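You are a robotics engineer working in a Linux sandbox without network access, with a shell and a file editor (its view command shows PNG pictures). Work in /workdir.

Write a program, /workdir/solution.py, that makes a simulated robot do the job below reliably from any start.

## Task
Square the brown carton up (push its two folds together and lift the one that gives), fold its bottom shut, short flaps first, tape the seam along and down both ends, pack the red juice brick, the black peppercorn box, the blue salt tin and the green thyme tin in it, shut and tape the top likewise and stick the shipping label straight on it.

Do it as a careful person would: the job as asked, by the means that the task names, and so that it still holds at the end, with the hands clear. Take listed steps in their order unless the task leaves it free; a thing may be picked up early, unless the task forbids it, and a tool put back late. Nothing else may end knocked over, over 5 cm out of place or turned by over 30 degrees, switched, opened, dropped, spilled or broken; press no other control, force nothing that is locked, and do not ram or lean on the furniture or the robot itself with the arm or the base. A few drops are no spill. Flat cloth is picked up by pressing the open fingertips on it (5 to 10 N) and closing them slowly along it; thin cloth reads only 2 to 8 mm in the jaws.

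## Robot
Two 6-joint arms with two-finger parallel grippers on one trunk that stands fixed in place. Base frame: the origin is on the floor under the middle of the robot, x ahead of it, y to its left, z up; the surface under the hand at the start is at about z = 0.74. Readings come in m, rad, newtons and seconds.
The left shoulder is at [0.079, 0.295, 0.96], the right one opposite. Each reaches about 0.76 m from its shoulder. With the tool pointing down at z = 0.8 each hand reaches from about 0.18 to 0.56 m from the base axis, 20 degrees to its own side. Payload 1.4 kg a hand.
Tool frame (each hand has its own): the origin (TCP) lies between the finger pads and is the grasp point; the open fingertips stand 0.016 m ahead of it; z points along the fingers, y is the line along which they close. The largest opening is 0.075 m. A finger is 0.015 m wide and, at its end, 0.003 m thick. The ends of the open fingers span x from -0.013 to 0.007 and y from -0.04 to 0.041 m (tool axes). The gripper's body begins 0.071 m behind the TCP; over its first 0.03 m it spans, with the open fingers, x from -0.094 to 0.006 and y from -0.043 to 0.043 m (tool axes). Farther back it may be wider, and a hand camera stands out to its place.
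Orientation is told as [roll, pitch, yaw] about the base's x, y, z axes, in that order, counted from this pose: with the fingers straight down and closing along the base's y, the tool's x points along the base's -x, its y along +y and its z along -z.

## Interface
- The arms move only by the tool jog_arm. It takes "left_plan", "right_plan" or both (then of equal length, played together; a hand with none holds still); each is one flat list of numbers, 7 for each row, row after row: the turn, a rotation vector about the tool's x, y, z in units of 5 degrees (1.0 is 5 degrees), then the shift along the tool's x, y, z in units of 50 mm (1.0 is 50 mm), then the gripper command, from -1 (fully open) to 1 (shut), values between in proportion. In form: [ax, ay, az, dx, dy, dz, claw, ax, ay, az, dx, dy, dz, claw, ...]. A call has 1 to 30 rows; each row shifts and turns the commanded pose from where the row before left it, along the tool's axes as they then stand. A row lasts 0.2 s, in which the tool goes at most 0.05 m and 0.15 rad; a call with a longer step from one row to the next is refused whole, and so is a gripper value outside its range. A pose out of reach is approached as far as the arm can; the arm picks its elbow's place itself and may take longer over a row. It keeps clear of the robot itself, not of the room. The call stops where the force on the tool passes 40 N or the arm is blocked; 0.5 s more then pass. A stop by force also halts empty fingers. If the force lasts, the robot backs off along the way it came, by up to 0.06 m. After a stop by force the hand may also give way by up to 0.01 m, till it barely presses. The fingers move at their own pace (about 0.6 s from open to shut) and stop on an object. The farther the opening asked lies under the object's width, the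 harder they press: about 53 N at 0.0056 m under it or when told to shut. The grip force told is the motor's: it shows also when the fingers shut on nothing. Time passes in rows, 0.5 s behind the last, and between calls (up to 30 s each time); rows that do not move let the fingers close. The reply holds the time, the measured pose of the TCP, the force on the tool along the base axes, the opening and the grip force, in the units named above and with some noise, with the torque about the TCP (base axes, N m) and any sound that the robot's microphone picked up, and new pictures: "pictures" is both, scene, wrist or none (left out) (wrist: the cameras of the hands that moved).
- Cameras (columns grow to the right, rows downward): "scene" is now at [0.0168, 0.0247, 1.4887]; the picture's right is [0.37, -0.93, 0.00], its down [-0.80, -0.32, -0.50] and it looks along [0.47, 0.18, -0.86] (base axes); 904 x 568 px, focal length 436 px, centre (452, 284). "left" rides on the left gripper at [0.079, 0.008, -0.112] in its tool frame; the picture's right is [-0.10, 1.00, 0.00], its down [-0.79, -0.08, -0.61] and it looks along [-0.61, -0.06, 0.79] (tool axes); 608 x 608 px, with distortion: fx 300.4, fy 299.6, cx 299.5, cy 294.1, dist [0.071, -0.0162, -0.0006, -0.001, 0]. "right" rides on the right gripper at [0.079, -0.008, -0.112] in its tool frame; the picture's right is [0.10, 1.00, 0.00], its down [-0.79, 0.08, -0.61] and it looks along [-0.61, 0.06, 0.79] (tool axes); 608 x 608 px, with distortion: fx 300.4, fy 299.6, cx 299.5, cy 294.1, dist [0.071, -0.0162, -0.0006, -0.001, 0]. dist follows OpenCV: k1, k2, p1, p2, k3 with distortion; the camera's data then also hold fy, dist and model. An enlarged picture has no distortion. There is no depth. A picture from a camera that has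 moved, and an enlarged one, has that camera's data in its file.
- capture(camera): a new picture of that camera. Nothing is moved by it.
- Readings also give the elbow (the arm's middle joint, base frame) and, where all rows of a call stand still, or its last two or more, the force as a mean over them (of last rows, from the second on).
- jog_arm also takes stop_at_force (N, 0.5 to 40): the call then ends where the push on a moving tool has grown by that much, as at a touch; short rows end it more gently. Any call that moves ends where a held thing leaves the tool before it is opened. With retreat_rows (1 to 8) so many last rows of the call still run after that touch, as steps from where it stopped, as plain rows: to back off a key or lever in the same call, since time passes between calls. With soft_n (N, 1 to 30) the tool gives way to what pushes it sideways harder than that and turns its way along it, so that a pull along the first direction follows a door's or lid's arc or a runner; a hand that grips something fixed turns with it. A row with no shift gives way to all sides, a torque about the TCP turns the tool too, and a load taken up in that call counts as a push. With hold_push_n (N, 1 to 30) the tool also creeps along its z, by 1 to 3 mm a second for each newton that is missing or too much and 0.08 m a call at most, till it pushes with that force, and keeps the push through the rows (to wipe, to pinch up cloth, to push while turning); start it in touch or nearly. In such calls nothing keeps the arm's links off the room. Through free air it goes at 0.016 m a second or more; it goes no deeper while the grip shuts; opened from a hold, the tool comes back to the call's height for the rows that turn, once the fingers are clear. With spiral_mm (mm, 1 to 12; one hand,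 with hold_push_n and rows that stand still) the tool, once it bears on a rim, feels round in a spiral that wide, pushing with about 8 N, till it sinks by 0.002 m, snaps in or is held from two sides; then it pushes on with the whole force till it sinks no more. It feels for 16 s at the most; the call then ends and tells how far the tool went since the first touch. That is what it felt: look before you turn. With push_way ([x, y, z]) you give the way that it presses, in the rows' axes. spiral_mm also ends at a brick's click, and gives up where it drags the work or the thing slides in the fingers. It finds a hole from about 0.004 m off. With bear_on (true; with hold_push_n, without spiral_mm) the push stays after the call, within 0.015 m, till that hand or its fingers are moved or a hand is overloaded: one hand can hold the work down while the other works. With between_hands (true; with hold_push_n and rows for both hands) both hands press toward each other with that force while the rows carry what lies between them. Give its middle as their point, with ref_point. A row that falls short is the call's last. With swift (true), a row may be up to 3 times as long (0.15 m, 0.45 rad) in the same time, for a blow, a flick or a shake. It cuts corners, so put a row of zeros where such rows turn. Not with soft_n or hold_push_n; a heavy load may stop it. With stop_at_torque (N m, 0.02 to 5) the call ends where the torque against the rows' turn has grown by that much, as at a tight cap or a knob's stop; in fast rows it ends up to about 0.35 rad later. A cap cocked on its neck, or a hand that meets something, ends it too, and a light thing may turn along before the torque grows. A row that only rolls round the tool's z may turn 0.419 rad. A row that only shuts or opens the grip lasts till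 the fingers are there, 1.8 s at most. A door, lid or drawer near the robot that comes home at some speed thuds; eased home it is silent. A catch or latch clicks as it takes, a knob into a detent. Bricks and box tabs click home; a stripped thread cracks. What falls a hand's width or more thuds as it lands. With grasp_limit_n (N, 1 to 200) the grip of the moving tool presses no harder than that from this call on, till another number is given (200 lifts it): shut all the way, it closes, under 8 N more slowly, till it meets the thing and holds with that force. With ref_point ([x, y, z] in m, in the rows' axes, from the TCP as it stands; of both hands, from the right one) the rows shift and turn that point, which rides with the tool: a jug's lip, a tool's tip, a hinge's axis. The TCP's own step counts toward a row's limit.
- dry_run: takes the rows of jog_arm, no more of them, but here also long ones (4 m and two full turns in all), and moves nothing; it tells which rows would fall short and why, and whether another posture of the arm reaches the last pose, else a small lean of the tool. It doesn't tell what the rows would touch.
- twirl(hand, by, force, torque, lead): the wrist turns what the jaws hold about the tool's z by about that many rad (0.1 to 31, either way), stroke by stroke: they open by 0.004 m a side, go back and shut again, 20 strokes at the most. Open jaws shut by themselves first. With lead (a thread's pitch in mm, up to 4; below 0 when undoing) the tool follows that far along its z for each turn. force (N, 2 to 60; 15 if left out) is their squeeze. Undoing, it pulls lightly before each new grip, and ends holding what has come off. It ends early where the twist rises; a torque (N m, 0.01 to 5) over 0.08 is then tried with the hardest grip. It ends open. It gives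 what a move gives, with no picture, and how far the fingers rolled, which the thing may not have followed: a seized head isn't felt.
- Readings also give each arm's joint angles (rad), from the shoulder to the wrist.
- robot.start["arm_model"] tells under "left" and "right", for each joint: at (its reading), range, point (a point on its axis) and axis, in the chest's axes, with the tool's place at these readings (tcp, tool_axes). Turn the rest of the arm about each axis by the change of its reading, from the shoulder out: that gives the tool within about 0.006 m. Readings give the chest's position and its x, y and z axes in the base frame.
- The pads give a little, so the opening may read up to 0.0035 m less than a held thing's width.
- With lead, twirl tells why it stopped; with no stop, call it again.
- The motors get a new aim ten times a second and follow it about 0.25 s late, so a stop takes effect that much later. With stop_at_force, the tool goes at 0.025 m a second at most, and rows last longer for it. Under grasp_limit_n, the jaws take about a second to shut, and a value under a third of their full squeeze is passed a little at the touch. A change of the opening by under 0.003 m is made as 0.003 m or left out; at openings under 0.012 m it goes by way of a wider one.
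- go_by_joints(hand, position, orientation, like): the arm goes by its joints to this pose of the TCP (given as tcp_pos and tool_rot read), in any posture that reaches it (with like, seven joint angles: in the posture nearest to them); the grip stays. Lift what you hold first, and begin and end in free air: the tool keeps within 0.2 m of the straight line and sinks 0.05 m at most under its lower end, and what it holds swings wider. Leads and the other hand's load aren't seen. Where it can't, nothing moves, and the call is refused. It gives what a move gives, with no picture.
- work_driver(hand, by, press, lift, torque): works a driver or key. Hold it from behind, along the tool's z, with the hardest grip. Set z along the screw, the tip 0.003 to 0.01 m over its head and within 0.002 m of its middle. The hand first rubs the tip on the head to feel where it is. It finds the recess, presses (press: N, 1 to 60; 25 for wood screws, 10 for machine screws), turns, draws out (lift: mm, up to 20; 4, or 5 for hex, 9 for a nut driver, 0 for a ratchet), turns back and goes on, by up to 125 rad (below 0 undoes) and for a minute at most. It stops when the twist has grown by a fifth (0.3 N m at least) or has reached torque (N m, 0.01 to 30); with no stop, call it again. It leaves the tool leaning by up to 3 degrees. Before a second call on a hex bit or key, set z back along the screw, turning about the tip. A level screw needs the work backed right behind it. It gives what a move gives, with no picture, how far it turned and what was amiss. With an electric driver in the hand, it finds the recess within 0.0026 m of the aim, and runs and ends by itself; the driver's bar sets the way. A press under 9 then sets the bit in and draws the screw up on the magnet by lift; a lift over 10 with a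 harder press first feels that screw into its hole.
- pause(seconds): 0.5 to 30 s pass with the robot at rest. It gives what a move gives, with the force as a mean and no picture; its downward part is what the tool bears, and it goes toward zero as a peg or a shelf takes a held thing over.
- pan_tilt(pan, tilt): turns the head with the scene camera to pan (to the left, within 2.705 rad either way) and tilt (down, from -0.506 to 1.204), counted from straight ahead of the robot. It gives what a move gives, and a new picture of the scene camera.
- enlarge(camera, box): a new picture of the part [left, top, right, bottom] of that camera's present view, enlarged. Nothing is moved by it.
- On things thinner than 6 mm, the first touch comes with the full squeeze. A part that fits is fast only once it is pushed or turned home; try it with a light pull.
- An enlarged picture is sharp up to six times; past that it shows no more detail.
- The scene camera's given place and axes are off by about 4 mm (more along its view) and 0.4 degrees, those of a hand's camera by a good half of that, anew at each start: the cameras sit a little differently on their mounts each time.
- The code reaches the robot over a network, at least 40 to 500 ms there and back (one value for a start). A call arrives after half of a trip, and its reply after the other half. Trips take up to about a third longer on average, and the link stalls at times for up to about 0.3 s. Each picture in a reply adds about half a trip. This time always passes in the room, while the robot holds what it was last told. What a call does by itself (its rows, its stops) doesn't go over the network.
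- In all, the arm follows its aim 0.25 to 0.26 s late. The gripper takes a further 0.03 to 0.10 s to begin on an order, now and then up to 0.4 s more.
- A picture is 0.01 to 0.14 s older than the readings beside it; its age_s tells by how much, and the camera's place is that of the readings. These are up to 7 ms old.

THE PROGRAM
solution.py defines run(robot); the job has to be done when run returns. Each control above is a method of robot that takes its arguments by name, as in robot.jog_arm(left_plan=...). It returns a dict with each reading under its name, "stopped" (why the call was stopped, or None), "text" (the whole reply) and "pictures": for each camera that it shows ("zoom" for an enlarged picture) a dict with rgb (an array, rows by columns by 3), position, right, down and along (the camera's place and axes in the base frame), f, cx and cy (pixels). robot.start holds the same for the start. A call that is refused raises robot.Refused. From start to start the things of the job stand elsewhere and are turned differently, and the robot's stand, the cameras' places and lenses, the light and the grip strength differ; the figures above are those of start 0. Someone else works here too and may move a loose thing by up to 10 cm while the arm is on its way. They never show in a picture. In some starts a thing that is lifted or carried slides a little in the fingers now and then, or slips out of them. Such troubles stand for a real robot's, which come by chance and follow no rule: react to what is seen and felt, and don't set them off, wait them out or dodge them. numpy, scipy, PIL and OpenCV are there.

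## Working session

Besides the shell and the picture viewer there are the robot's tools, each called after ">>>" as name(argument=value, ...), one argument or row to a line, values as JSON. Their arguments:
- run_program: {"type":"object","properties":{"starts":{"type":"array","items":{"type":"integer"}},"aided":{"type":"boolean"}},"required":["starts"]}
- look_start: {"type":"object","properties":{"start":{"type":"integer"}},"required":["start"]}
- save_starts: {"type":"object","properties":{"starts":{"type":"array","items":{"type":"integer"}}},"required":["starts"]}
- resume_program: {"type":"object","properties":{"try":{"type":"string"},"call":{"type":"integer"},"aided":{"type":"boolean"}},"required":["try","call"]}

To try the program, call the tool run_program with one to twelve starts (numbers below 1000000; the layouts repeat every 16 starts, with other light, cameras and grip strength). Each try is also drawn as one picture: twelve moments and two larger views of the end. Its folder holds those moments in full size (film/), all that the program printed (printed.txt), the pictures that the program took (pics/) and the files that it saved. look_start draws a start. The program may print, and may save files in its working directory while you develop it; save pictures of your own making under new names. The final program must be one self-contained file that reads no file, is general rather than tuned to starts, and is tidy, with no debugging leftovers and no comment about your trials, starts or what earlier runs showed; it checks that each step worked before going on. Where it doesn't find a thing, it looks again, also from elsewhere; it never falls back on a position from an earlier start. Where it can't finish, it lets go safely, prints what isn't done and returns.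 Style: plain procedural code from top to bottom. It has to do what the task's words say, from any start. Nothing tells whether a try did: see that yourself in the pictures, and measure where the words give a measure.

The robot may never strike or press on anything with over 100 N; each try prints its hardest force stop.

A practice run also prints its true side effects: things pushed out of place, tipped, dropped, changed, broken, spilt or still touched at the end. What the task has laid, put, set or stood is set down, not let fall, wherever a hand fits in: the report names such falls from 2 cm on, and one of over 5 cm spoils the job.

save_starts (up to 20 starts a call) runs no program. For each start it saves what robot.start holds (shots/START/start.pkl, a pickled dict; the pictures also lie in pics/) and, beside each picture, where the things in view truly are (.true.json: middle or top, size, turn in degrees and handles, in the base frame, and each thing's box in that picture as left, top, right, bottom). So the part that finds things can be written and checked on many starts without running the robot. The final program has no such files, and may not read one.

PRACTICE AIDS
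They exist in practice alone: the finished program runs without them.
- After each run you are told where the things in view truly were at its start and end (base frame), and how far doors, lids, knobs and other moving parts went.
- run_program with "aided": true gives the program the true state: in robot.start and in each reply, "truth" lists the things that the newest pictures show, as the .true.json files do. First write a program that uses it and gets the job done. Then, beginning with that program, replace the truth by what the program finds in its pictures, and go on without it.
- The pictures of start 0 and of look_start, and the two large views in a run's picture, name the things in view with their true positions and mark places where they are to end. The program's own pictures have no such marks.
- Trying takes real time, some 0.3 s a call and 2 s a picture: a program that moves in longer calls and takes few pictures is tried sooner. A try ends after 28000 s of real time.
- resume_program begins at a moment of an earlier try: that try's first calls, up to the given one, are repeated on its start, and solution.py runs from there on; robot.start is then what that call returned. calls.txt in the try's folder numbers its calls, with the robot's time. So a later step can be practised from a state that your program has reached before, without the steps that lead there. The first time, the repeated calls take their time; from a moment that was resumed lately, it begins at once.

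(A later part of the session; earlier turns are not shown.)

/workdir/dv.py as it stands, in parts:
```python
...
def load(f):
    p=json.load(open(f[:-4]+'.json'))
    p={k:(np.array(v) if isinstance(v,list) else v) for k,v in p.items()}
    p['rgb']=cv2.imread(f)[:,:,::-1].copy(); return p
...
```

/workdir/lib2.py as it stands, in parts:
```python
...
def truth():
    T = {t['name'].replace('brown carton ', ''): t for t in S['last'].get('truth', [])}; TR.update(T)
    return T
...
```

```bash
cd /workdir && cat see1.py && cat job1.py && cat x8.py && cat b.sh l.sh m.sh && cat dev.py && cat gun0.py
```

```text
# ---- seeing
LENGTH, WIDTH, HEIGHT, FLAP, BOARD = 0.21, 0.15, 0.106, 0.0755, 0.0035
CORNERS = np.array(list(itertools.product((-1, 1), repeat=3)), float)
def panels(K, skew=np.pi / 2, flaps=np.zeros((2, 4))):
    """The carton's boards as boxes: 4 walls (front, left, back, right), their bottom flaps, their top flaps."""
    d = V(-np.cos(skew), np.sin(skew), 0) * WIDTH / 2
    ring = [-X * LENGTH / 2 - d, X * LENGTH / 2 - d, X * LENGTH / 2 + d, -X * LENGTH / 2 + d]
    walls, lids = [], [[], []]
    for i in range(4):
        p, q = ring[i], ring[(i + 1) % 4]; u = unit(q - p); out = np.cross(u, Z); mid = (p + q + out * BOARD) / 2; h = HEIGHT / 2 - 0.004 * (i % 2)
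        walls.append(box(K @ frame(axes(out, u), mid), norm(q - p), 2 * h, BOARD))
        for end, up in enumerate((-Z, Z)):
            v = np.cos(flaps[end][i]) * up - np.sin(flaps[end][i]) * out
            lids[end].append(box(K @ frame(axes(np.cross(u, v), u), mid + up * h + v * FLAP / 2), norm(q - p) - 0.006, FLAP, BOARD))
    return walls + lids[0] + lids[1]
def picture(p):
    """A picture freed of distortion, with its camera's frame and matrix."""
    M = np.array([[p['f'], 0, p['cx']], [0, p.get('fy', p['f']), p['cy']], [0, 0, 1]]); rgb = np.asarray(p['rgb'], np.uint8)
    if 'dist' in p: rgb = cv2.undistort(rgb, M, np.array(p['dist'], float))
    R = Rotation.from_matrix(np.column_stack([p['right'], p['down'], p['along']])).as_matrix()
    return {'rgb': rgb.astype(np.float32), 'T': frame(R, p['position']), 'M': M, 'hidden': np.zeros(rgb.shape[:2], np.uint8)}
def pixel(pic, P, T=None):
    p = at(inv(pic['T'] if T is None else T), P) @ pic['M'].T
    return p[..., :2] / np.maximum(p[..., 2:], 1e-3)
def sight(pic, uv):
    uv = np.asarray(uv, float)
    return np.concatenate([uv, np.ones(uv.shape[:-1] + (1,))], -1) @ np.linalg.inv(pic['M']).T @ pic['T'][:3, :3].T
def on_level(pic, uv, z):
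    d = sight(pic, uv); o = pic['T'][:3, 3]
    return o + d * ((z - o[2]) / d[..., 2])[..., None]
def sample(image, uv, border=0):
    uv = np.asarray(uv, np.float32); flat = uv.reshape(len(uv), -1, 2)
    return cv2.remap(image, flat[..., 0], flat[..., 1], cv2.INTER_LINEAR, borderValue=border).reshape(uv.shape[:-1] + image.shape[2:])
def paint(pic, boxes):
    mask = np.zeros(pic['hidden'].shape, np.uint8)
    for T, half in boxes: cv2.fillConvexPoly(mask, cv2.convexHull(np.clip(pixel(pic, at(T, CORNERS * half)) * 8, -1e5, 1e5).astype(np.int32)), 1, shift=3)
    return mask
def brown(pic):
    if 'brown' not in pic:
        c = cv2.GaussianBlur(pic['rgb'], (0, 0), 0.8)
        pic['brown'] = (c[..., 0] - c[..., 2]) / (c.sum(-1) + 30)
    return pic['brown']
def outline(pic, boxes, step=5):
    """Points on the boxes' common outline: whose they are, where on it, and the outward direction in the picture."""
    whose, local, normal, uv = [], [], [], []
    for k, (T, half) in enumerate(boxes):
        c = pixel(pic, at(T, CORNERS * half)); ring = cv2.convexHull(c.astype(np.float32), returnPoints=False)[:, 0]
        for i, j in zip(ring, np.roll(ring, -1)):
            n = min(int(norm(c[j] - c[i]) / step), 150)
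            if n < 2: continue
            p = (CORNERS[i] + (CORNERS[j] - CORNERS[i]) * ((np.arange(n) + 0.5) / n)[:, None]) * half
            whose += [k] * n; local.append(p); uv.append(pixel(pic, at(T, p))); normal += [unit((c[j] - c[i])[::-1] * (1, -1))] * n
    whose, local, normal, uv = np.array(whose), np.vstack(local), np.array(normal), np.vstack(uv)
    mask = paint(pic, boxes).astype(np.float32)
    free = (sample(mask, uv + 2 * normal) + sample(mask, uv + 6 * normal) < 0.3) & (sample(mask, uv - 4 * normal) > 0.5)
    return whose[free], local[free], normal[free], uv[free]
def edges(pic, image, uv, normal, reach):
    """Where, along each normal, the image steps down; and whether it does."""
    w = max(2, reach // 4); t = np.arange(-reach - w, reach + w + 1.0)
    lines = uv[:, None] + t[:, None] * normal[:, None]
    run = np.cumsum(sample(image, lines), 1)
    fall = (2 * run[:, w:-w] - run[:, :-2 * w] - run[:, 2 * w:]) / w
    i = (fall * np.exp(-0.3 * (t[w:-w] / reach) ** 2))[:, 1:-1].argmax(1) + 1; k = np.arange(len(uv))
    a, b, c = fall[k, i - 1], fall[k, i], fall[k, i + 1]
    off = t[w + i] + 0.5 + np.clip(0.5 * (a - c) / np.minimum(a - 2 * b + c, -1e-6), -1, 1)
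    return off, b, sample(pic['hidden'].astype(np.float32), lines, 1).max(1) < 0.5
def solve(misfit, x, spread, scale, times=4):
    """Robust least squares with a pull toward zero; spread is each unknown's likely size."""
    for _ in range(times):
        r = misfit(x); J = np.column_stack([misfit(x + 1e-3 * s * e) - r for s, e in zip(spread, np.eye(len(x)))]) / 1e-3
        w = 1 / (1 + (r / scale) ** 2) ** 2 / scale ** 2
        H = J.T @ (J * w[:, None]) + np.eye(len(x))
        x = x - spread * np.linalg.solve(H, J.T @ (w * r) + x / spread)
    return x, H
def fit_outline(pics, shape, x, spread, reaches=(24, 12, 6, 4), camera=lambda x, pic: pic['T']):
    """Fit the unknowns x so that the outline of the boxes shape(x) lies on the edges of the brown in the pictures."""
    for reach in reaches:
        seen, boxes, count = [], shape(x), 0
        for pic in pics:
            view = dict(pic, T=camera(x, pic)); whose, local, normal, uv = outline(view, boxes)
            if not len(uv): continue
            off, fall, clear = edges(view, brown(pic), uv, normal, reach); ok = clear & (fall > 0.035); count += clear.sum()
            seen.append((pic, whose[ok], local[ok], normal[ok], dot(uv[ok], normal[ok]) + off[ok]))
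        def misfit(x):
            T = np.array([b[0] for b in shape(x)])
            return np.concatenate([dot(pixel(pic, (T[k, :3, :3] @ p[..., None])[..., 0] + T[k, :3, 3], camera(x, pic)), n) - goal for pic, k, p, n, goal in seen])
        x, H = solve(misfit, x, spread, reach / 2.5)
    return x, (np.abs(misfit(x)) < 1.5).sum() / max(count, 1), H, misfit(x)
def flat_frame(x, y, turn, skew=2 * D):
    """The frame of the carton lying on its front wall, from that wall's middle and the heading of its top."""
    R = np.column_stack([level(turn + np.pi / 2), Z, level(turn)])
    return frame(R, V(x, y, TABLE + BOARD) + R @ V(-np.cos(skew), np.sin(skew), 0) * WIDTH / 2)
def hide(pic, P, r):
    """Mark what these balls hide."""
    p = at(inv(pic['T']), P); ring = np.stack([np.cos(np.arange(12) * 30 * D), np.sin(np.arange(12) * 30 * D)], -1)
    for c, radius in zip(p, r):
        if c[2] < 0.3 * norm(c) or norm(c) < 1.05 * radius: continue
        rim = (c + ring @ axes(c, Y)[:, :2].T * radius / np.sqrt(1 - radius ** 2 / dot(c, c))) @ pic['M'].T
        if rim[:, 2].min() > 0.002: cv2.fillConvexPoly(pic['hidden'], (rim[:, :2] / rim[:, 2:]).astype(np.int32), 1)
ARM_SPREAD = np.r_[V(1, 1, 1, 2.5, 2.5, 2.5) * D, [0.07] * 6, [0.6 * D] * 3, [0.006] * 3, [0.25 * D] * 3, [0.002] * 3]
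def camera_frame(p): return frame(Rotation.from_matrix(np.column_stack([p['right'], p['down'], p['along']])).as_matrix(), p['position'])
def view(camera, p):
    """A picture with its camera's corrected place, and what the robot itself hides in it."""
    pic = picture(p); pic['told'] = pic['T']
    if camera == 'scene': pic['T'] = pic['T'] @ nudge(S['head'])
    else:
        pic['q'], pic['mount'] = joints(camera), inv(reading(camera)) @ pic['T']
        pic['T'] = pose(camera) @ pic['mount'] @ nudge(S['fix'][camera][18:])
        pic['hidden'][max(0, int(p['cy'] + 0.42 * p['f'])):] = 1
    for hand in HANDS:
        P, r = balls(hand, joints(hand), opening(hand)); n = 24 if hand == camera else None
        hide(pic, P[:n], r[:n] + (0.003 if hand == camera else 0.008))
    for T, half in S['things']['plate']: pic['hidden'] |= paint(pic, [(shifted(T, 0.05 * T[:3, 0] * 2), half * V(0.38, 1, 1))]) if camera == 'scene' else 0
    pic['hidden'][:5] = pic['hidden'][-5:] = pic['hidden'][:, :5] = pic['hidden'][:, -5:] = 1
    return pic
def look(camera): return view(camera, call('capture', camera=camera)['pictures'][camera])
def calibrate(hand, boxes, middle, count=14):
    """Learn where the arm truly stands, from pictures of the flat carton that its camera takes in many postures."""
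    mount = S['mount'][hand]
    Q = S['rng'].uniform(LOW + V(0.9, 0.9, 0.6, 0.1, 0.15, 0.1), HIGH - V(0.9, 0.6, 0.3, 0.1, 0.15, 0.1), (200000, 6))
    T = fk(hand, Q) @ mount; v = middle - T[:, :3, 3]; d = norm(v); v = unit(v)
    Q = Q[(d > 0.27) & (d < 0.42) & (dot(v, T[:, :3, 2]) > np.cos(22 * D)) & (v[:, 2] < -0.6) & (dot(v, T[:, :3, 1]) < 0.1)]
    Q = Q[gap(hand, Q) > 0.06]; stops, pics = [Q[0]], []
    while len(stops) < count: stops.append(Q[np.min([norm((Q - q) * V(2, 2, 2, 1, 1, 0.7)) for q in stops], 0).argmax()])
    while stops:
        travel(hand, stops.pop(np.argmin([norm(q - S['aim'][hand]) for q in stops])), 0.075, room=0.05); pics.append(look(hand))
    camera = lambda x, pic: links(hand, pic['q'], x)[0] @ mount @ nudge(x[18:])
    S['fix'][hand], share = fit_outline(pics, lambda x: boxes, np.zeros(24), ARM_SPREAD, (40, 24, 12, 6, 4), camera)[:2]
    P('calibrated', hand, share, np.round(S['fix'][hand][:6] / D, 1), np.round(S['fix'][hand][12:18], 3))
def park(hand): travel(hand, PARK + V(0.3 if hand == 'left' else -0.3, 0, 0, 0, 0, 0))
GUN_BALLS = np.array([(0.0345 + 0.027 * np.cos(a), 0.0075 + 0.027 * np.sin(a), 0, 0.035) for a in np.arange(6) * 60 * D] + [(0.1415, -0.0505, z, 0.013) for z in (-0.018, 0, 0.018)]
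                     + [(0.128, -0.028, z, 0.007) for z in (-0.02, 0, 0.02)] + [(0.1, -0.025, -0.022, 0.012)] + [(x, -0.017, 0, 0.018) for x in (-0.14, -0.11, -0.08, -0.05)])
ROLLER = V(0.1415, -0.0505, 0)
def carry(hand, T, b): S['held'][hand] = None if b is None else np.column_stack([at(T, b[:, :3]), b[:, 3]])
def prepare(robot):
    begin(robot); truth(); st = restore()
    if st: return st
    S['head'] = np.zeros(6); S['mount'] = {h: inv(reading(h)) @ camera_frame(robot.start['pictures'][h]) for h in HANDS}
    for h in HANDS: park(h)
    call('pan_tilt', pan=0, tilt=1.0); true_things()
    c = TR['brown carton']; K = flat_frame(*c['centre'][:2], (c['yaw'] + 90) * D); F = true_frame('shipping label'); f = at(F, 0, 0.026, -0.038)
    S['things']['label feeder'] = [box(frame(F[:3, :3], f), 0.12, 0.118, 0.075)]
    S['things']['walls'] = [box(frame(np.eye(3), (0.5, f[1] + 0.235 + 0.15, 1)), 3, 0.3, 2), box(frame(np.eye(3), (f[0] + 0.126 + 0.15, f[1] - 0.3, 0.87)), 0.3, 0.36, 0.28)]
    for h in HANDS: calibrate(h, panels(K, 2 * D), K[:3, 3]); park(h)
    true_things(); mark('calibrated')
    return 'calibrated'
# ---- the carton
def carton_boxes(): return panels(S['K'], S['skew'], S['flaps'])
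def set_carton(K, skew, flaps):
    S.update(K=K, skew=skew, flaps=np.array(flaps, float)); S['things']['carton'] = carton_boxes()
def resting(K, skew, flaps):
    """The carton's frame, moved up or down till its lowest corner is on the table."""
    return shifted(K, (TABLE - min(at(T, CORNERS * half)[:, 2].min() for T, half in panels(K, skew, flaps))) * Z)
def sheet():
    """The frame of the lying carton's front wall: x toward the top flaps, y toward the left fold."""
    K = S['K']; p = at(K, V(np.cos(S['skew']), -np.sin(S['skew']), 0) * WIDTH / 2)
    return frame(rz(heading(K[:3, 2])), V(p[0], p[1], TABLE))
def scene(point, half=None):
    """A picture from the head, turned to the point; with half, enlarged to that many metres round it."""
    pic = look('scene')
    if half is None: return pic
    u = pixel(pic, point); r = half * pic['M'][0, 0] / norm(point - pic['T'][:3, 3]); h, w = pic['hidden'].shape; r = V(r * w / h, r)
    u = np.clip(u, r, V(w, h) - r)
    return view('scene', call('enlarge', camera='scene', box=[int(a) for a in np.r_[u - r, u + r]])['pictures']['zoom'])
def measure(skew=3 * D, flaps=8 * D, place=0.02, turn=10 * D):
    """Look at the carton where it rests, and fit its place, skew and flaps, each within about that much of what is expected."""
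    K, was = S['K'], S['flaps']; pics = [scene(K[:3, 3], 0.2)]
    lying = abs(K[2, 1]) > 0.7
    def state(x):
        a, f = S['skew'] + x[3], was + x[4:].reshape(2, 4); T = frame(rz(x[2]) @ K[:3, :3], K[:3, 3] + V(x[0], x[1], 0))
        if lying: T[2, 3] = TABLE + BOARD + np.sin(a) * WIDTH / 2
        return T, a, f
    spread = np.r_[place, place, turn, skew, np.broadcast_to(flaps, (2, 4)).ravel()]
    fits = [fit_outline(pics, lambda x: panels(*state(x)), V(0, 0, 0, s * skew, *[0] * 8), spread, (48, 32, 16, 8, 5)) for s in (0, -1, 1)]
    x, share = max(fits, key=lambda f: f[1])[:2]
    set_carton(*state(x))
    report('measured %.2f' % share, pics[0])  # dev
    return share
def slide_flat(goal):
    """Drag the flat carton under the open fingertips till its front wall has this frame."""
    C = sheet(); turn = wrap(heading(goal[:3, 0]) - heading(C[:3, 0]))
    def grip(hand_turn, y, z): return frame(aim_axes(0, 0, hand_turn * D), V(0, y, z))
    mk = lambda c, y: [T @ grip(c, y, z) for T, z in ((C, 0.05), (C, 0.01), (between(C, goal, 0.5), 0.01), (goal, 0.01), (goal, 0.05))]
    up, down, *way, off = mk(*choose('right', mk, range(0, 360, 30), (-0.075, -0.11, -0.14), width=0.07, touch=['table', 'carton'], cost=lambda c, y: -y * 0.01))
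    travel('right', up, 0.07); go('right', shifted(down, -0.008 * Z)); push('right', down, -7 * Z)
    push('right', [between(down, way[-1], t) for t in np.linspace(0, 1, 9)[1:]], -7 * Z + 3 * unit(way[-1][:3, 3] - down[:3, 3] + 1e-6))
    push('right', way[-1], -3 * Z); go('right', off)
    set_carton(goal @ inv(C) @ S['K'], S['skew'], S['flaps'])
def wall_point(C, angle, x=0.0, r=0.13):
    """A point on the outside of the lying carton's right wall when that stands at this angle."""
    return at(C, x, -LENGTH / 2 - r * np.cos(angle) - BOARD * np.sin(angle), BOARD + r * np.sin(angle) - BOARD * np.cos(angle))
def wall_force(C, angle): return C[:3, :3] @ V(0, np.sin(angle), np.cos(angle))
def open_carton():
    """Raise the back flap, pin the front flap under it, and lift the right fold toward the left one."""
    C = sheet(); yaw = heading(C[:3, 0]); spot = lambda R, *p: frame(R, at(C, *p))
    mk = lambda l, t: [spot(aim_axes(l * D, yaw + t * D, yaw + (t + 90) * D), *p) for p in ((-0.155, -0.13, 0.04), (-0.155, -0.13, 0), (-0.1, -0.13, 0.06), (-0.06, -0.07, 0.004))]
    RL = mk(*choose('left', mk, (48, 44), (0, -10, -20), width=0, touch=['table'], skip=['arm', 'carton'], cost=lambda l, t: -(l + t / 2) * 1e-4))[0][:3, :3]
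    mk = lambda l, t, c: [spot(aim_axes(l * D, yaw + t * D, yaw + c * D), -0.02, -0.09, z) for z in (0.06, 0.0125)]
    up, down = mk(*choose('right', mk, (0, 15, 30), range(-90, 91, 30), range(0, 360, 30), width=0, touch=['table', 'carton'], other=ik('left', spot(RL, -0.1, -0.1, 0.005))[0], cost=lambda l, t, c: l * 1e-4, enough=0.03))
    travel('right', up, 0); go('right', shifted(down, -0.008 * Z)); push('right', down, -14 * Z)
    travel('left', spot(RL, -0.155, -0.13, 0.04), 0)
    go('left', spot(RL, -0.155, -0.13, -0.004), spot(RL, -0.115, -0.13, -0.004), speed=0.06)
    push('left', frame(RL, tip('left')), 5 * C[:3, 0]); e = at(inv(C), tip('left'))
    loc(C, 'edge')  # dev
    for a in np.arange(10, 51, 10) * D:
        servo('left', spot(RL, e[0] + FLAP * (1 - np.cos(a)) + 0.005, -0.13, e[2] + FLAP * np.sin(a) + 0.003))
        loc(C, 'flap')  # dev
    e = at(inv(C), tip('left'))
    for s in (0.5, 1): servo('left', spot(RL, *(e + (V(-0.062, -0.07, 0.003) - e) * s)))
    push('left', frame(RL, tip('left')), -12 * Z); go('right', shifted(pose('right'), 0.05 * Z))
    loc(C, 'pinned')  # dev
    pin = frame(RL, tip('left')); low = -np.sign(RL[2, 1]) * Y
    def wedge(w): push('left', shifted(pin, -RL @ low * w / 2), -15 * Z, point=low * w / 2, widths={'left': w})
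    for w in (0.02, 0.04, 0.06): wedge(w)
    loc(C, 'wedged')  # dev
    way = [at(C, -0.035, -0.275, 0.06), at(C, -0.035, -0.265, 0.022), at(C, -0.035, -0.24, 0.018)]
    mk = lambda l, t, c: [frame(aim_axes(l * D, yaw + t * D, yaw + c * D), p) for p in way + [wall_point(C, a * D, -0.035) for a in (30, 60, 85)]]
    up, *under = mk(*choose('right', mk, (35, 45), range(60, 121, 15), range(0, 360, 30), width=0, touch=['table'], skip=['carton'], cost=lambda l, t, c: -l * np.sin(t * D) * 1e-4, enough=0.03))
    travel('right', up); go('right', *under[:2], speed=0.06)
    for a in (15, 20, 25, 30, 45, 60, 72, 85):
        servo('right', frame(up[:3, :3], wall_point(C, a * D, -0.035)), limit=14)
        if a == 45: wedge(0)
        loc(C, a)  # dev
    go('right', *[frame(up[:3, :3], wall_point(C, a * D, -0.035, r)) for a, r in ((60, 0.13), (40, 0.13), (32, 0.18))])
    push('left', frame(RL, tip('left')), 0 * Z); go('left', shifted(pose('left'), 0.01 * Z - 0.1 * RL[:, 2] * V(1, 1, 0.6)))
    flaps = np.zeros((2, 4)); flaps[0, 2] = -30 * D
    set_carton(flat_frame(*at(C, 0.02, 0.02, 0)[:2], yaw, 48 * D), 48 * D, flaps)
def bend_walls(angle, shift):
    """Pin the front flap, drag the carton by shift, and push its right wall over to this angle."""
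    C = sheet(); yaw = heading(C[:3, 0]); G = shifted(C, shift); K = S['K']; skew = S['skew']
    mk = lambda l, t, c: [frame(aim_axes(l * D, yaw + t * D, yaw + (t + c) * D), at(T, *p)) for T, p in ((C, (-0.15, 0.01, 0.04)), (C, (-0.1, 0.01, 0.004)), (G, (-0.1, 0.01, 0.004)))]
    up, down, there = mk(*choose('left', mk, (40, 48), (-15, 0, -30), (90, -90), width=0, touch=['table', 'carton'], skip=['arm']))
    travel('left', up, 0); go('left', shifted(down, -0.008 * Z)); push('left', down, -8 * Z)
    if norm(shift): push('left', [between(down, there, t) for t in (0.25, 0.5, 0.75, 1)], -8 * Z + 3 * unit(shift))
    push('left', there, -15 * Z); set_carton(shifted(K, shift), skew, S['flaps'])
    loc(G, 'dragged')  # dev
    angles = np.linspace(skew, angle, int((angle - skew) / (14 * D)) + 2)[1:]
    mk = lambda l, t, c: [frame(aim_axes(l * D, yaw + t * D, yaw + c * D), wall_point(G, a, -0.02)) for a in [skew - 18 * D, *angles[::2], angle]]
    up = mk(*choose('right', mk, (50, 40), range(60, 121, 15), range(0, 360, 30), width=0, touch=['table'], skip=['carton'], cost=lambda l, t, c: -l * np.sin(t * D) * 1e-4, enough=0.03))[0]
    travel('right', up, 0)
    for a in angles:
        servo('right', frame(up[:3, :3], wall_point(G, a, -0.02)), limit=16)
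        loc(G, round(a / D))  # dev
    rest = 0.7 * (angle - 15 * D)
    go('right', *[frame(up[:3, :3], wall_point(G, a, -0.02)) for a in np.linspace(angle, rest - 20 * D, 5)[1:]])
    push('left', there, 0 * Z); go('left', shifted(up_from(there), 0 * Z))
    set_carton(flat_frame(*G[:2, 3], yaw, rest), rest, S['flaps'])
def up_from(T): return shifted(T, 0.015 * Z - 0.07 * T[:3, 2] * V(1, 1, 0.6))
def run(robot):
    st=prepare(robot)
    if st=='calibrated':
        c=TR['brown carton'];set_carton(flat_frame(*c['centre'][:2],(c['yaw']+90)*D),2*D,np.zeros((2,4)))
        S['things']['label']=[box(true_frame('shipping label'),0.076,0.114,0.004)]
        measure(0.1*D,0.1*D)
        slide_flat(frame(rz(-5*D),V(0.47,0.08,TABLE)));park('right');measure(0.1*D,0.1*D)
        open_carton();park('left');park('right');measure(15*D,10*D);mark('opened');st='opened'
    if st=='opened':
        bend_walls(135*D,V(0.46,-0.0,TABLE)-sheet()[:3,3]);park('left');park('right');measure(8*D)
        if S['skew']<86*D: bend_walls(135*D+(90*D-S['skew'])/0.7,0*Z);park('left');park('right');measure(5*D)
        mark('squared')
# b.sh xfile [run mark]
python mk.py lib2.py see1.py gun0.py job1.py dev.py "$@"
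R=$(ls -d runs/* | tail -1); echo $R; grep -v '^#[0-9]* t=[0-9.]* .*o=0.0[0-9]* *$' $R/log.txt | tail -${1:-80}; tail -3 $R/printed.txt
# m.sh cols width pattern [tail n]: montage of last run's pictures
R=$(ls -d runs/* | tail -1); F=$(ls $R/pics/*.png | grep -v '/000_' | grep -E "$3" | tail -${4:-12}); [ -n "$F" ] && python mont.py v/a.png $1 $2 $F
def loc(C,tag):
    show(tag);P('      ',*['%s %s %s'%(h[0],np.round(at(inv(C),tip(h)),3),np.round(C[:3,:3].T@felt(h),1)) for h in HANDS])
def report(tag,pic=None):
    T,h=S['things']['carton'][0]
    P('  ==',tag,'front wall',np.round(T[:3,3],3),'K',np.round(S['K'][:3,3],3),'long axis %.1f skew %.1f'%(heading(S['K'][:3,0])/D,S['skew']/D),np.round(S['flaps']/D).astype(int).tolist());show()
    if pic is not None:
        im=np.ascontiguousarray(pic['rgb'].astype(np.uint8)[:,:,::-1]);im[pic['hidden']>0,0]=140
        for u in outline(pic,carton_boxes())[3]: cv2.circle(im,tuple(int(a) for a in u),1,(255,255,0),-1)
        cv2.imwrite('fit_%03d.png'%S['n'],im)
def grip_frame(flip,g,xg=-0.05):
    z=V(np.sin(g),0,-np.cos(g));return frame(axes(z,X if flip else -X),V(xg,-0.017,0)+z*0.018)
def gun_at(r,psi,beta):
    t=level(psi);x=-np.sin(beta)*t-np.cos(beta)*Z;y=-np.cos(beta)*t+np.sin(beta)*Z;R=np.column_stack([x,y,np.cross(x,y)])
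    return frame(R,r-R@ROLLER)
def gun(tag):
    g=truth().get('red tape gun');G=pose('right')@inv(S['grip']);E=inv(G)
    P('   gun',tag,'off',(np.round(at(E,g['centre'])*1e3),g['yaw'],g['tilt']) if g else None,'| model',round(heading(G[:3,0])/D),round(np.arccos(G[2,2])/D),'beta',round(np.arcsin(G[2,1])/D),'roller',np.round(at(G,ROLLER),3),'F',np.round(felt('right',at(inv(S['grip']),ROLLER)),1),'o',opening('right'))
def take(G,grip):
    T=G@grip;S['grip']=grip;S['things'].pop('red tape gun',0)
    travel('right',shifted(T,0.07*Z),0.06);go('right',T);servo('right',T);jaws('right',0);carry('right',inv(grip),GUN_BALLS);gun('taken')
    go('right',shifted(T,0.08*Z));gun('lifted')
def put(G):
    T=G@S['grip'];travel('right',shifted(T,0.08*Z),speed=0.15);go('right',shifted(T,0.01*Z));servo('right',shifted(T,0.002*Z));gun('down');jaws('right',0.06);carry('right',None,None);gun('let go');go('right',shifted(pose('right'),0.08*Z))
```

```bash
cd /workdir && sed -i 's/frame(rz(-5\*D),V(0.47,0.08,TABLE))/frame(rz(-15*D),V(0.49,0.08,TABLE))/' x8.py && sh b.sh x8.py 019 calibrated && python mock.py 6 | tail -3; grep -E "chose|UNREACH" log.txt; cat mk.py mock.py; ls runs/019_start6/pics | head -8
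```

```text
runs/019_start6 call 61
  chose right (120, -0.14) 0.0172
  chose left (44, -20) -0.0122
  chose right (0, 90, 150) 0.0287
  chose right (45, 90, 240) 0.0385
import sys,pickle,base64,zlib,glob
files=[a for a in sys.argv[1:] if a.endswith('.py')];rest=[a for a in sys.argv[1:] if not a.endswith('.py')]
src=''.join(open(f).read() for f in files)
if rest:
    d=glob.glob('runs/'+rest[0]+'*')[0];m=pickle.load(open(d+'/marks.pkl','rb'))[rest[1]]
    src+='\nSTATE=%r\n'%((rest[1],base64.b64encode(zlib.compress(m))),);print(d,'call',pickle.loads(m)[0]['n'])
open('solution.py','w').write(src)
import sys,pickle,json,numpy as np,os,copy
src=open('solution.py').read();G={'__name__':'sol'};exec(src,G)
from scipy.spatial.transform import Rotation as Rot
s=int(sys.argv[1])
class Mock:
    class Refused(Exception): pass
    def __init__(self):
        self.start=pickle.load(open(f'shots/{s}/start.pkl','rb'));T={}
        f=f'runs/007_start{s}/truth.pkl'
        if os.path.exists(f):
            for l in pickle.load(open(f,'rb')):
                for t in (l if isinstance(l,list) else l['truth']): T[t['name']]=t
        for c in ['scene','left','right']:
            for t in json.load(open(f'shots/{s}/pics/000_{c}.true.json'))['things']: T[t['name']]=t
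        l=T['shipping label'];a=np.radians(l['yaw']+90);T.setdefault('red tape gun',dict(name='red tape gun',centre=list(G['rz'](a)@[-0.096,-0.581,-0.046]+l['centre']),yaw=l['yaw']+100,tilt=0,size=[.3,.12,.058]))
        self.start['truth']=list(T.values());self.start['stopped']=None;self.start['text']=''
        for p in self.start['pictures'].values():
            for k in ('position','right','down','along'): p[k]=np.array(p[k])
        self.r=dict(self.start);self.worst=1
    def jog_arm(self,**kw):
        r=dict(self.r)
        for h in ('left','right'):
            if h+'_plan' in kw:
                rows=np.reshape(kw[h+'_plan'],(-1,7));p=np.array(r[h+'_tcp_pos']);R=Rot.from_euler('xyz',r[h+'_tool_rot']).as_matrix()@G['DOWN']
                assert np.linalg.norm(rows[:,:3],axis=1).max()*5*np.pi/180<=0.15 and np.linalg.norm(rows[:,3:6],axis=1).max()<=1,rows
                for w in rows: p=p+R@w[3:6]*0.05;R=R@G['expm'](w[:3]*5*np.pi/180)
                r[h+'_tcp_pos']=p;r[h+'_tool_rot']=Rot.from_matrix(R@G['DOWN']).as_euler('xyz');r[h+'_opening']=(1-rows[-1,6])*0.0375
        r['t']+=0.2*len(rows)+0.7;self.r=r;return r
    def __getattr__(self,n):
        def f(**kw):
            r=dict(self.r);r['pictures']=dict(self.start['pictures'],zoom=self.start['pictures']['scene']);return r
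        return f
G['fit_outline']=lambda pics,shape,x,*a,**k:(x,1,None,None)
G['run'](Mock())
000_left.json
000_left.png
000_right.json
000_right.png
000_scene.json
000_scene.png
003_scene.json
003_scene.pngTraceback (most recent call last):
  File "/workdir/mock.py", line 34, in <module>
    G['run'](Mock())
    ~~~~~~~~^^^^^^^^
  File "<string>", line 564, in run
  File "<string>", line 518, in open_carton
  File "<string>", line 233, in travel
  File "<string>", line 229, in route
sol.Failed: no free way for the right hand
```

View /workdir/start0/pics/000_scene.png

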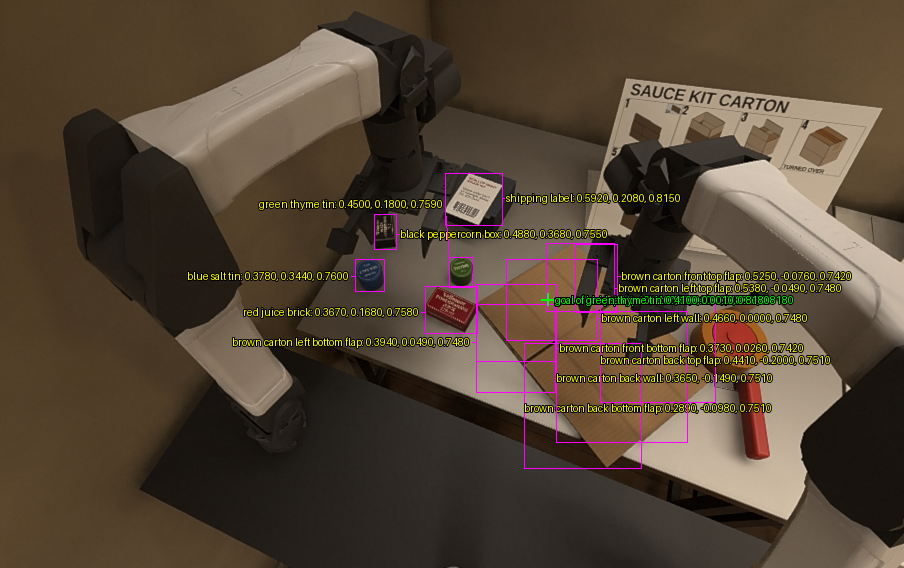

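```bash
cd /workdir && cat x2.py && python - <<'E'
import pickle,json,glob
for s in range(16):
    T={}
    import os
    f=f'runs/007_start{s}/truth.pkl'
    if os.path.exists(f):
        for l in pickle.load(open(f,'rb')):
            for t in (l if isinstance(l,list) else l['truth']): T[t['name']]=t
    for c in ['scene','left','right']:
        for t in json.load(open(f'shots/{s}/pics/000_{c}.true.json'))['things']: T[t['name']]=t
    print(s,*['%s(%.2f,%.2f,%d)'%(n.split()[0][:3]+n.split()[-1][:1],*T[n]['centre'][:2],T[n]['yaw']) for n in ['brown carton','shipping label','red tape gun','red juice brick','black peppercorn box','blue salt tin','green thyme tin'] if n in T])
E
```

```text
def run(robot):
    begin(robot);truth();st=restore()
    if not st:
        call('pan_tilt',pan=0,tilt=1.0);true_things()
        S['C']=frame(rz((TR['brown carton']['yaw']+90)*D),(*TR['brown carton']['centre'][:2],TABLE))
    C=S['C'];A=C[:3,:3];yaw=heading(A[:,0])
    W=lambda R,*p:frame(R,at(C,*p))
    loc=lambda h:P('   ',h,at(inv(C),tip(h)),np.round(A.T@felt(h),1))
    yl=-0.13;lam=48*D;d=V(np.sin(lam),0,-np.cos(lam))
    RL=A@axes(d,Y)
    ql=ik('left',W(RL,-0.1,-0.1,0.005))[0]
    if not st:
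        mk=lambda l,t,c:[W(aim_axes(l*D,yaw+t*D,yaw+c*D),-0.02,-0.09,z) for z in (0.06,0.01)]
        a=choose('right',mk,(0,15,30),range(-90,91,30),range(0,360,30),width=0,touch=['table'],other=ql,cost=lambda l,t,c:l*1e-4,enough=0.03)
        up,dn=mk(*a)
        travel('right',up,0);go('right',shifted(dn,-0.008*Z));push('right',dn,-14*Z);loc('right')
        travel('left',W(RL,-0.155,yl,0.05),0)
        go('left',W(RL,-0.155,yl,-0.008),W(RL,-0.11,yl,-0.008),speed=0.06);loc('left');show()
        push('left',frame(RL,tip('left')),A@V(5,0,0));show('edge');loc('left')
        e=at(inv(C),tip('left'))
        for a in (10,20,30,40,50):
            servo('left',W(RL,e[0]+0.075*(1-np.cos(a*D))+0.005,yl,e[2]+0.075*np.sin(a*D)+0.003));show(a);loc('left');loc('right')
        mark('lifted')
        e=at(inv(C),tip('left'))
        for s in (0.5,1):
            servo('left',W(RL,*(e+(V(e[0]+0.03,-0.07,0.0)-e)*s)));show(s);loc('left')
        push('left',frame(RL,tip('left')),-12*Z);loc('left')
        go('right',shifted(pose('right'),0.05*Z));show('R off');mark('in')
    C=frame(rz((TR['brown carton']['yaw']+90)*D),(*TR['brown carton']['centre'][:2],TABLE));A=C[:3,:3]
    T0=frame(RL,tip('left'));sg=np.sign(RL[2,1])
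    def spread(w):
        push('left',shifted(T0,RL[:,1]*w/2*sg),-15*Z,point=V(0,-w/2*sg,0),widths={'left':w});show(w);loc('left')
    for w in (0.02,0.04,0.06): spread(w)
    C=frame(rz((TR['brown carton']['yaw']+90)*D),(*TR['brown carton']['centre'][:2],TABLE));A=C[:3,:3]
    xb=-0.035
    arc=lambda a,r=0.15:(xb,-0.105-r*np.cos(a*D),r*np.sin(a*D)-0.004)
    mk=lambda l,t,c:[W(aim_axes(l*D,yaw+t*D,yaw+c*D),*p) for p in ((xb,-0.275,0.06),(xb,-0.265,0.025),(xb,-0.235,0.02),arc(30,0.13),arc(60,0.13),arc(90,0.13),arc(120,0.13))]
    a=choose('right',mk,(35,45),range(60,121,15),range(0,360,30),width=0,touch=['table'],cost=lambda l,t,c:-l*np.sin(t*D)*1e-4,enough=0.03)
    RR=mk(*a)[0][:3,:3]
    travel('right',mk(*a)[0]);go('right',*mk(*a)[1:3],speed=0.06);loc('right');show('B')
    r=0.13
    for a in (15,20,25,30,45,60,75,90,100,110,120):
        servo('right',W(RR,*arc(a,r)),limit=14);show(a);loc('right')
        if a==30: spread(0)
    snap()
    go('right',W(RR,*arc(90,r)),W(RR,*arc(60,r+0.03)),W(RR,*arc(30,r+0.03)));show('released')
    call('pause',seconds=10);snap('later');mark('squared')
0 broc(0.45,-0.03,-124) shil(0.59,0.21,-95) redg(0.45,-0.33,10) redb(0.37,0.17,-97) blab(0.49,0.37,29) blut(0.38,0.34,135) gret(0.45,0.18,-50)
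1 broc(0.41,0.04,-105) shil(0.56,0.25,-96) redg(0.42,-0.33,10) redb(0.35,0.39,56) blab(0.45,0.23,-18) blut(0.54,0.40,-25) gret(0.34,0.26,39)
2 broc(0.37,-0.24,-166) shil(0.63,-0.22,-128) redb(0.42,-0.03,-65) blab(0.58,-0.09,-54) blut(0.50,-0.12,34) gret(0.65,-0.04,104)
3 broc(0.39,-0.03,7) shil(0.54,0.19,-89) redg(0.46,-0.28,5) redb(0.42,0.22,29) blab(0.31,0.23,-145) blut(0.49,0.33,-139) gret(0.34,0.32,-91)
4 broc(0.46,0.06,-111) shil(0.62,0.23,-108) redg(0.48,-0.29,13) redb(0.34,0.39,155) blab(0.41,0.31,179) blut(0.52,0.23,-92) gret(0.54,0.37,81)
5 broc(0.35,0.00,-90) shil(0.50,0.20,-90) redg(0.40,-0.38,10) redb(0.27,0.16,-179) blab(0.41,0.28,103) blut(0.41,0.14,12) gret(0.26,0.37,-17)
6 broc(0.51,0.10,-90) shil(0.65,0.30,-90) redb(0.40,0.27,2) blab(0.41,0.37,0) blut(0.59,0.44,-133) gret(0.49,0.39,-179)
7 broc(0.39,-0.01,-87) shil(0.55,0.15,-92) redg(0.39,-0.36,25) redb(0.31,0.32,68) blab(0.52,0.30,74) blut(0.32,0.20,167) gret(0.19,0.18,-144)
8 broc(0.25,-0.18,-135) shil(0.49,-0.14,-135) redb(0.41,-0.09,83) blab(0.42,0.15,-49) blut(0.53,-0.02,35) gret(0.37,-0.00,-91)
9 broc(0.25,-0.18,-135) shil(0.49,-0.14,-135) redb(0.53,0.06,-106) blab(0.28,0.01,167) blut(0.41,0.17,38) gret(0.43,-0.23,127)
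10 broc(0.35,0.00,-90) shil(0.50,0.20,-90) redg(0.40,-0.38,10) redb(0.31,0.17,97) blab(0.47,0.32,13) blut(0.26,0.27,-166) gret(0.36,0.31,158)
11 broc(0.41,0.05,-90) shil(0.55,0.25,-90) redg(0.45,-0.33,10) redb(0.50,0.36,-11) blab(0.27,0.38,103) blut(0.41,0.21,-22) gret(0.33,0.24,-35)
12 shil(0.53,0.36,-115) redg(0.43,-0.30,12) redb(0.30,0.22,-56) blab(0.30,0.35,-86) blut(0.45,0.22,30) gret(0.40,0.38,-115)
13 broc(0.39,-0.04,-73) shil(0.55,0.20,-100) redb(0.34,0.26,-95) blab(0.45,0.25,-175) blut(0.38,0.17,11) gret(0.44,0.33,-46)
14 broc(0.51,0.00,-91) shil(0.65,0.18,-87) redb(0.38,0.32,0) blab(0.57,0.32,-3) blut(0.45,0.17,-84) gret(0.56,0.22,-60)
15 broc(0.52,0.04,-93) shil(0.58,0.31,-73) redg(0.48,-0.29,12) redb(0.35,0.28,82) blab(0.46,0.31,103) blut(0.43,0.21,-78) gret(0.44,0.40,178)
```

```bash
cd /workdir && sed -i 's/frame(rz(-15\*D),V(0.49,0.08,TABLE))/frame(rz(-5*D),V(0.52,0.07,TABLE))/; s/V(0.46,-0.0,TABLE)/V(0.5,0.0,TABLE)/' x8.py && sh b.sh x8.py 019 calibrated && python mock.py 6 | tail -3; grep -E "chose|UNREACH" log.txt
```

```text
runs/019_start6 call 61
  chose right (120, -0.14) 0.0172
  chose left (44, 0) 0.0238
  chose right (15, 90, 120) 0.0321
UNREACHABLE right [1.4259 1.5413 0.6822 0.9107 0.8792 2.3073] -0.2482745878065069
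  chose right (45, 75, 210) 0.0302
UNREACHABLE left [-2.8487  0.7747  0.2393  1.5246  0.0189 -1.3815] -0.8297666060605846
  chose left (48, 0, 90) 0.0207
  chose right (50, 90, 270) 0.0383
  chose left (48, 0, 90) 0.0233
  chose right (50, 90, 270) 0.0623
```

>>> resume_program(
  try="runs/019_start6",
  call=61,
  aided=true,
)

```text
start 6: the program ran to its end; ended at 290 s after 115 calls; force stops 0; side effects: none; picture: runs/024_start6/film.png
truly, at the start (base frame, m): brown carton middle [0.505, 0.1, 0.742], turned -90.0 degrees; red juice brick middle [0.398, 0.269, 0.758], turned 2.0 degrees; brown carton inside top [0.458, 0.1, 0.818], turned -90.0 degrees; black peppercorn box middle [0.41, 0.37, 0.755], turned 0.0 degrees; blue salt tin middle [0.594, 0.443, 0.76], turned -133.0 degrees; green thyme tin middle [0.488, 0.39, 0.759], turned -179.0 degrees; shipping label middle [0.65, 0.3, 0.815], turned -90.0 degrees; brown carton back bottom flap middle [0.414, -0.05, 0.751], turned to 0.0 degrees (shut 90.0, open 0.0); brown carton front bottom flap middle [0.414, 0.1, 0.742], turned to 0.0 degrees (shut 90.0, open 0.0); brown carton left bottom flap middle [0.418, 0.13, 0.748], turned to 0.0 degrees (shut 90.0, open 0.0); brown carton right bottom flap middle [0.418, -0.08, 0.744], turned to -0.0 degrees (shut 90.0, open 0.0); brown carton back wall middle [0.505, -0.05, 0.751], turned to 178.0 degrees (shut 90.0, open 0.0); brown carton left wall middle [0.505, 0.13, 0.748], turned to 2.0 degrees (shut 90.0, open 0.0); brown carton back top flap middle [0.596, -0.05, 0.751], turned to 0.0 degrees (shut 90.0, open 0.0); brown carton left top flap middle [0.592, 0.13, 0.748], turned to 0.0 degrees (shut 90.0, open 0.0); brown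 carton front top flap middle [0.596, 0.1, 0.742], turned to 0.0 degrees (shut 90.0, open 0.0)
truly, at the end (base frame, m): brown carton middle [0.524, 0.096, 0.742], turned -84.0 degrees; red juice brick middle [0.398, 0.269, 0.758], turned 2.0 degrees; brown carton inside top [0.478, 0.091, 0.82], turned -84.0 degrees; black peppercorn box middle [0.41, 0.37, 0.755], turned 0.0 degrees; blue salt tin middle [0.594, 0.443, 0.76], turned -133.0 degrees; green thyme tin middle [0.488, 0.39, 0.759], turned -179.0 degrees; shipping label middle [0.65, 0.3, 0.815], turned -90.0 degrees; purple shallot pot middle [0.4, -0.47, 0.76], turned 90.0 degrees; blue thyme pot middle [0.475, -0.47, 0.76], turned 90.0 degrees; green chives pot middle [0.4, -0.545, 0.76], turned 90.0 degrees
truly, parts that move: brown carton back bottom flap turns from 90 (shut) to 0 (open) degrees: 0 at the start, -62.8 to 0.4 on the way, -32.9 at the end; brown carton front bottom flap turns from 90 (shut) to 0 (open) degrees: 0 at the start, -4.5 to 5.2 on the way, -0.9 at the end; brown carton left bottom flap turns from 90 (shut) to 0 (open) degrees: 0 at the start, -1.2 to 0 on the way, -1.1 at the end; brown carton right bottom flap turns from 90 (shut) to 0 (open) degrees: -0 at the start, -3.1 to -0 on the way, -2.7 at the end; brown carton back wall turns from 90 (shut) to 0 (open) degrees: 178 at the start, 121.9 to 178 on the way, 159.9 at the end; brown carton left wall turns from 90 (shut) to 0 (open) degrees: 2 at the start, 2 to 58.1 on the way, 20.1 at the end; brown carton back top flap turns from 90 (shut) to 0 (open) degrees: 0 at the start, -0.2 to 0 on the way, -0.2 at the end; brown carton left top flap turns from 90 (shut) to 0 (open) degrees: 0 at the start, -0.8 to 4.3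 on the way, 0.5 at the end
```

```bash
cd /workdir && sh l.sh 90 | cut -c1-230
```

```text
runs/024_start6
  == measured 0.78 front wall [0.506 0.099 0.742] K [0.506 0.024 0.746] long axis 89.8 skew 2.2 [[0, 0, 0, 0], [0, 0, 0, 0]]
   T  ([0.505, 0.1, 0.742], -90.0, 0) 
  chose right (120, -0.14) 0.0176
  == measured 0.80 front wall [0.51  0.085 0.742] K [0.507 0.01  0.747] long axis 87.9 skew 2.4 [[0, 0, 0, 0], [0, 0, 0, 0]]
   T  ([0.509, 0.086, 0.742], -92.0, 0) 
  chose left (44, 0) 0.0238
  chose right (15, 90, 120) 0.0311
   T edge ([0.509, 0.086, 0.742], -92.0, 0) 
       l [-0.124 -0.13   0.   ] [ 4.9 -0.  -0.2] r [-0.015 -0.093  0.009] [ -0.6   0.1 -13.2]
   T flap ([0.509, 0.086, 0.742], -92.0, 0) bbf:-6
       l [-0.122 -0.128  0.009] [3.1 0.3 2.8] r [-0.015 -0.093  0.01 ] [ -0.6   0.1 -13.3]
   T flap ([0.511, 0.087, 0.742], -91.0, 0) bbf:-17
       l [-0.117 -0.129  0.024] [3.5 0.7 5.4] r [-0.013 -0.093  0.01 ] [ -0.8   0.  -13. ]
   T flap ([0.511, 0.087, 0.742], -91.0, 0) bbf:-33
       l [-0.107 -0.129  0.044] [5.  0.1 4.7] r [-0.012 -0.093  0.009] [ -0.9   0.1 -12.9]
   T flap ([0.511, 0.087, 0.742], -91.0, 0) bbf:-45
       l [-0.098 -0.13   0.055] [ 4.2 -0.1  3.8] r [-0.012 -0.093  0.009] [ -0.9   0.1 -12.9]
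   T flap ([0.511, 0.087, 0.742], -91.0, 0) bbf:-54
       l [-0.089 -0.13   0.063] [ 2.6 -0.4  3.1] r [-0.012 -0.093  0.009] [ -0.9   0.2 -12.9]
   T pinned ([0.518, 0.088, 0.742], -92.0, 0) bbf:-52
       l [-0.063 -0.06  -0.   ] [ -0.7  -0.4 -11.5] r [-0.011 -0.095  0.048] [-0.2 -1.2  2.8]
   T wedged ([0.533, 0.083, 0.743], -92.0, 2) bbf:-61 fbf:-4 lw:15
       l [-0.053 -0.06   0.022] [  6.2   0.3 -19.2] r [-0.009 -0.094  0.052] [-0.2 -0.8  1.8]
  chose right (35, 105, 240) 0.0227
   T 15 ([0.538, 0.094, 0.742], -92.0, 1) bbf:-63 lw:16
       l [-0.049 -0.051  0.021] [  4.3  -0.5 -17.4] r [-0.026 -0.242  0.027] [-1.9  7.9 -1.7]
   T 20 ([0.538, 0.097, 0.742], -92.0, 0) bbf:-55 lw:25
       l [-0.049 -0.047  0.021] [  4.1  -1.  -17.2] r [-0.03  -0.229  0.049] [-3.4  9.8  0. ]
   T 25 ([0.539, 0.098, 0.742], -92.0, 0) bbf:-46 lw:30
       l [-0.049 -0.047  0.021] [  4.3  -1.  -17.2] r [-0.032 -0.222  0.061] [-4.  10.  -2.8]
   T 30 ([0.539, 0.098, 0.743], -92.0, 1) bbf:-43 lw:34
       l [-0.049 -0.047  0.021] [  4.3  -1.  -17.3] r [-0.034 -0.217  0.068] [-4.5  9.1 -3.3]
   T 45 ([0.539, 0.106, 0.746], -93.0, 2) bbf:-34 lw:44
       l [-0.064 -0.047  0.   ] [  1.7  -0.6 -15.1] r [-0.042 -0.192  0.095] [-3.3  7.5 -3.8]
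   T 60 ([0.537, 0.11, 0.745], -92.0, 2) bbf:-34 lw:46
       l [-0.065 -0.045  0.001] [  1.9  -0.7 -15.6] r [-0.039 -0.184  0.101] [-2.   9.   2.4]
   T 72 ([0.526, 0.129, 0.753], -87.0, 3) bbf:-34 lw:52
       l [-0.066 -0.037  0.006] [  4.2  -1.2 -18. ] r [-0.037 -0.156  0.121] [-2.5 11.4  4.7]
   T 85 ([0.525, 0.132, 0.755], -87.0, 3) bbf:-34 fbf:-3 ltf:4 lw:58
       l [-0.068 -0.035  0.008] [  5.3  -1.  -18.9] r [-0.04  -0.138  0.132] [-0.7 17.5  1. ]
  == measured 0.91 front wall [0.525 0.126 0.742] K [0.53  0.057 0.773] long axis 93.8 skew 23.4 [[3, -4, -35, -1], [2, -1, -1, 0]]
   T  ([0.525, 0.127, 0.742], -86.0, 1) 
MARK opened 123
  chose left (48, -30, 90) 0.0125
   T dragged ([0.521, 0.096, 0.742], -84.0, 1) bbf:-33 lw:21 rbf:-3
       l [-0.107  0.013 -0.004] [  1.    0.3 -14.5] r [-0.204 -0.365  0.405] [ 0.  -0.4 -0.6]
  chose right (40, 60, 270) 0.0227
   T 37 ([0.521, 0.096, 0.742], -84.0, 1) bbf:-33 lw:21 rbf:-3
       l [-0.107  0.013 -0.004] [  0.9   0.3 -14.4] r [-0.02  -0.209  0.079] [-1.4 -1.9  3.4]
   T 51 ([0.521, 0.096, 0.742], -84.0, 1) bbf:-33 lw:21 rbf:-3
       l [-0.107  0.013 -0.004] [  0.9   0.3 -14.4] r [-0.019 -0.19   0.105] [-1.3 -1.2  2.2]
   T 65 ([0.521, 0.096, 0.742], -84.0, 1) bbf:-33 lw:21 rbf:-3
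       l [-0.107  0.013 -0.004] [  0.9   0.3 -14.4] r [-0.02  -0.162  0.12 ] [-1.2 -1.2  2.8]
   T 79 ([0.521, 0.096, 0.742], -84.0, 1) bbf:-33 lw:21 rbf:-3
       l [-0.107  0.013 -0.004] [  0.9   0.3 -14.4] r [-0.02  -0.133  0.131] [-0.8 -1.2  2.9]
   T 93 ([0.521, 0.096, 0.742], -84.0, 1) bbf:-33 lw:21 rbf:-3
       l [-0.107  0.013 -0.004] [  0.9   0.3 -14.4] r [-0.018 -0.1    0.139] [-0.  -0.4  0.1]
   T 107 ([0.521, 0.096, 0.742], -84.0, 1) bbf:-33 lw:21 rbf:-3
       l [-0.107  0.013 -0.004] [  0.9   0.3 -14.4] r [-0.019 -0.071  0.13 ] [ 0.8  0.7 -1.5]
   T 121 ([0.521, 0.096, 0.742], -84.0, 1) bbf:-33 lw:21 rbf:-3
       l [-0.107  0.013 -0.004] [  0.9   0.3 -14.4] r [-0.02  -0.041  0.117] [ 1.2  1.  -1.8]
   T 135 ([0.521, 0.096, 0.742], -84.0, 1) bbf:-33 lw:21 rbf:-3
       l [-0.106  0.013 -0.004] [  0.8   0.3 -14.4] r [-0.019 -0.016  0.098] [ 1.4  0.9 -2.1]
  == measured 0.20 front wall [0.52  0.016 0.742] K [ 0.521 -0.001  0.817] long axis 95.7 skew 77.2 [[13, -9, -24, -5], [2, -2, -1, 4]]
   T  ([0.521, 0.096, 0.742], -84.0, 1) 
  chose left (48, -15, 90) 0.0194
   T dragged ([0.524, 0.096, 0.742], -84.0, 0) bbf:-33 lw:21 rbf:-2
       l [-0.104  0.011 -0.   ] [  0.6  -0.  -15.5] r [-0.237 -0.37   0.398] [-1.5  0.2  1.5]
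  chose right (50, 90, 270) 0.0382
   T 90 ([0.524, 0.096, 0.742], -84.0, 0) bbf:-33 lw:21 rbf:-2
       l [-0.104  0.011 -0.   ] [  0.6  -0.  -15.5] r [-0.017 -0.106  0.134] [ 0.1 -0.6  1.5]
   T 103 ([0.524, 0.096, 0.742], -84.0, 0) bbf:-33 lw:21 rbf:-2
       l [-0.104  0.011 -0.   ] [  0.6  -0.  -15.5] r [-0.021 -0.08   0.132] [ 0.7 -0.7  0.5]
   T 115 ([0.524, 0.096, 0.742], -84.0, 0) bbf:-33 lw:21 rbf:-2
       l [-0.104  0.011 -0.   ] [  0.5   0.  -15.4] r [-0.021 -0.053  0.125] [ 0.2 -0.1 -0.4]
   T 128 ([0.524, 0.096, 0.742], -84.0, 0) bbf:-33 lw:21
       l [-0.104  0.011 -0.   ] [  0.5   0.  -15.4] r [-0.018 -0.028  0.108] [ 0.   1.  -2.1]
   T 141 ([0.524, 0.096, 0.742], -84.0, 0) bbf:-33 lw:21
       l [-0.104  0.011 -0.   ] [  0.5   0.  -15.4] r [-0.019 -0.006  0.088] [ 0.2  1.  -1.3]
   T 153 ([0.524, 0.096, 0.742], -84.0, 0) bbf:-33 lw:21
       l [-0.104  0.011 -0.   ] [  0.5   0.  -15.4] r [-0.019  0.01   0.066] [ 0.6  1.6 -2.6]
  == measured 0.20 front wall [0.52  0.04  0.742] K [0.519 0.05  0.818] long axis 95.7 skew 98.0 [[14, -4, -24, -5], [2, -2, -1, 4]]
   T  ([0.524, 0.096, 0.742], -84.0, 1) 
MARK squared 176
```

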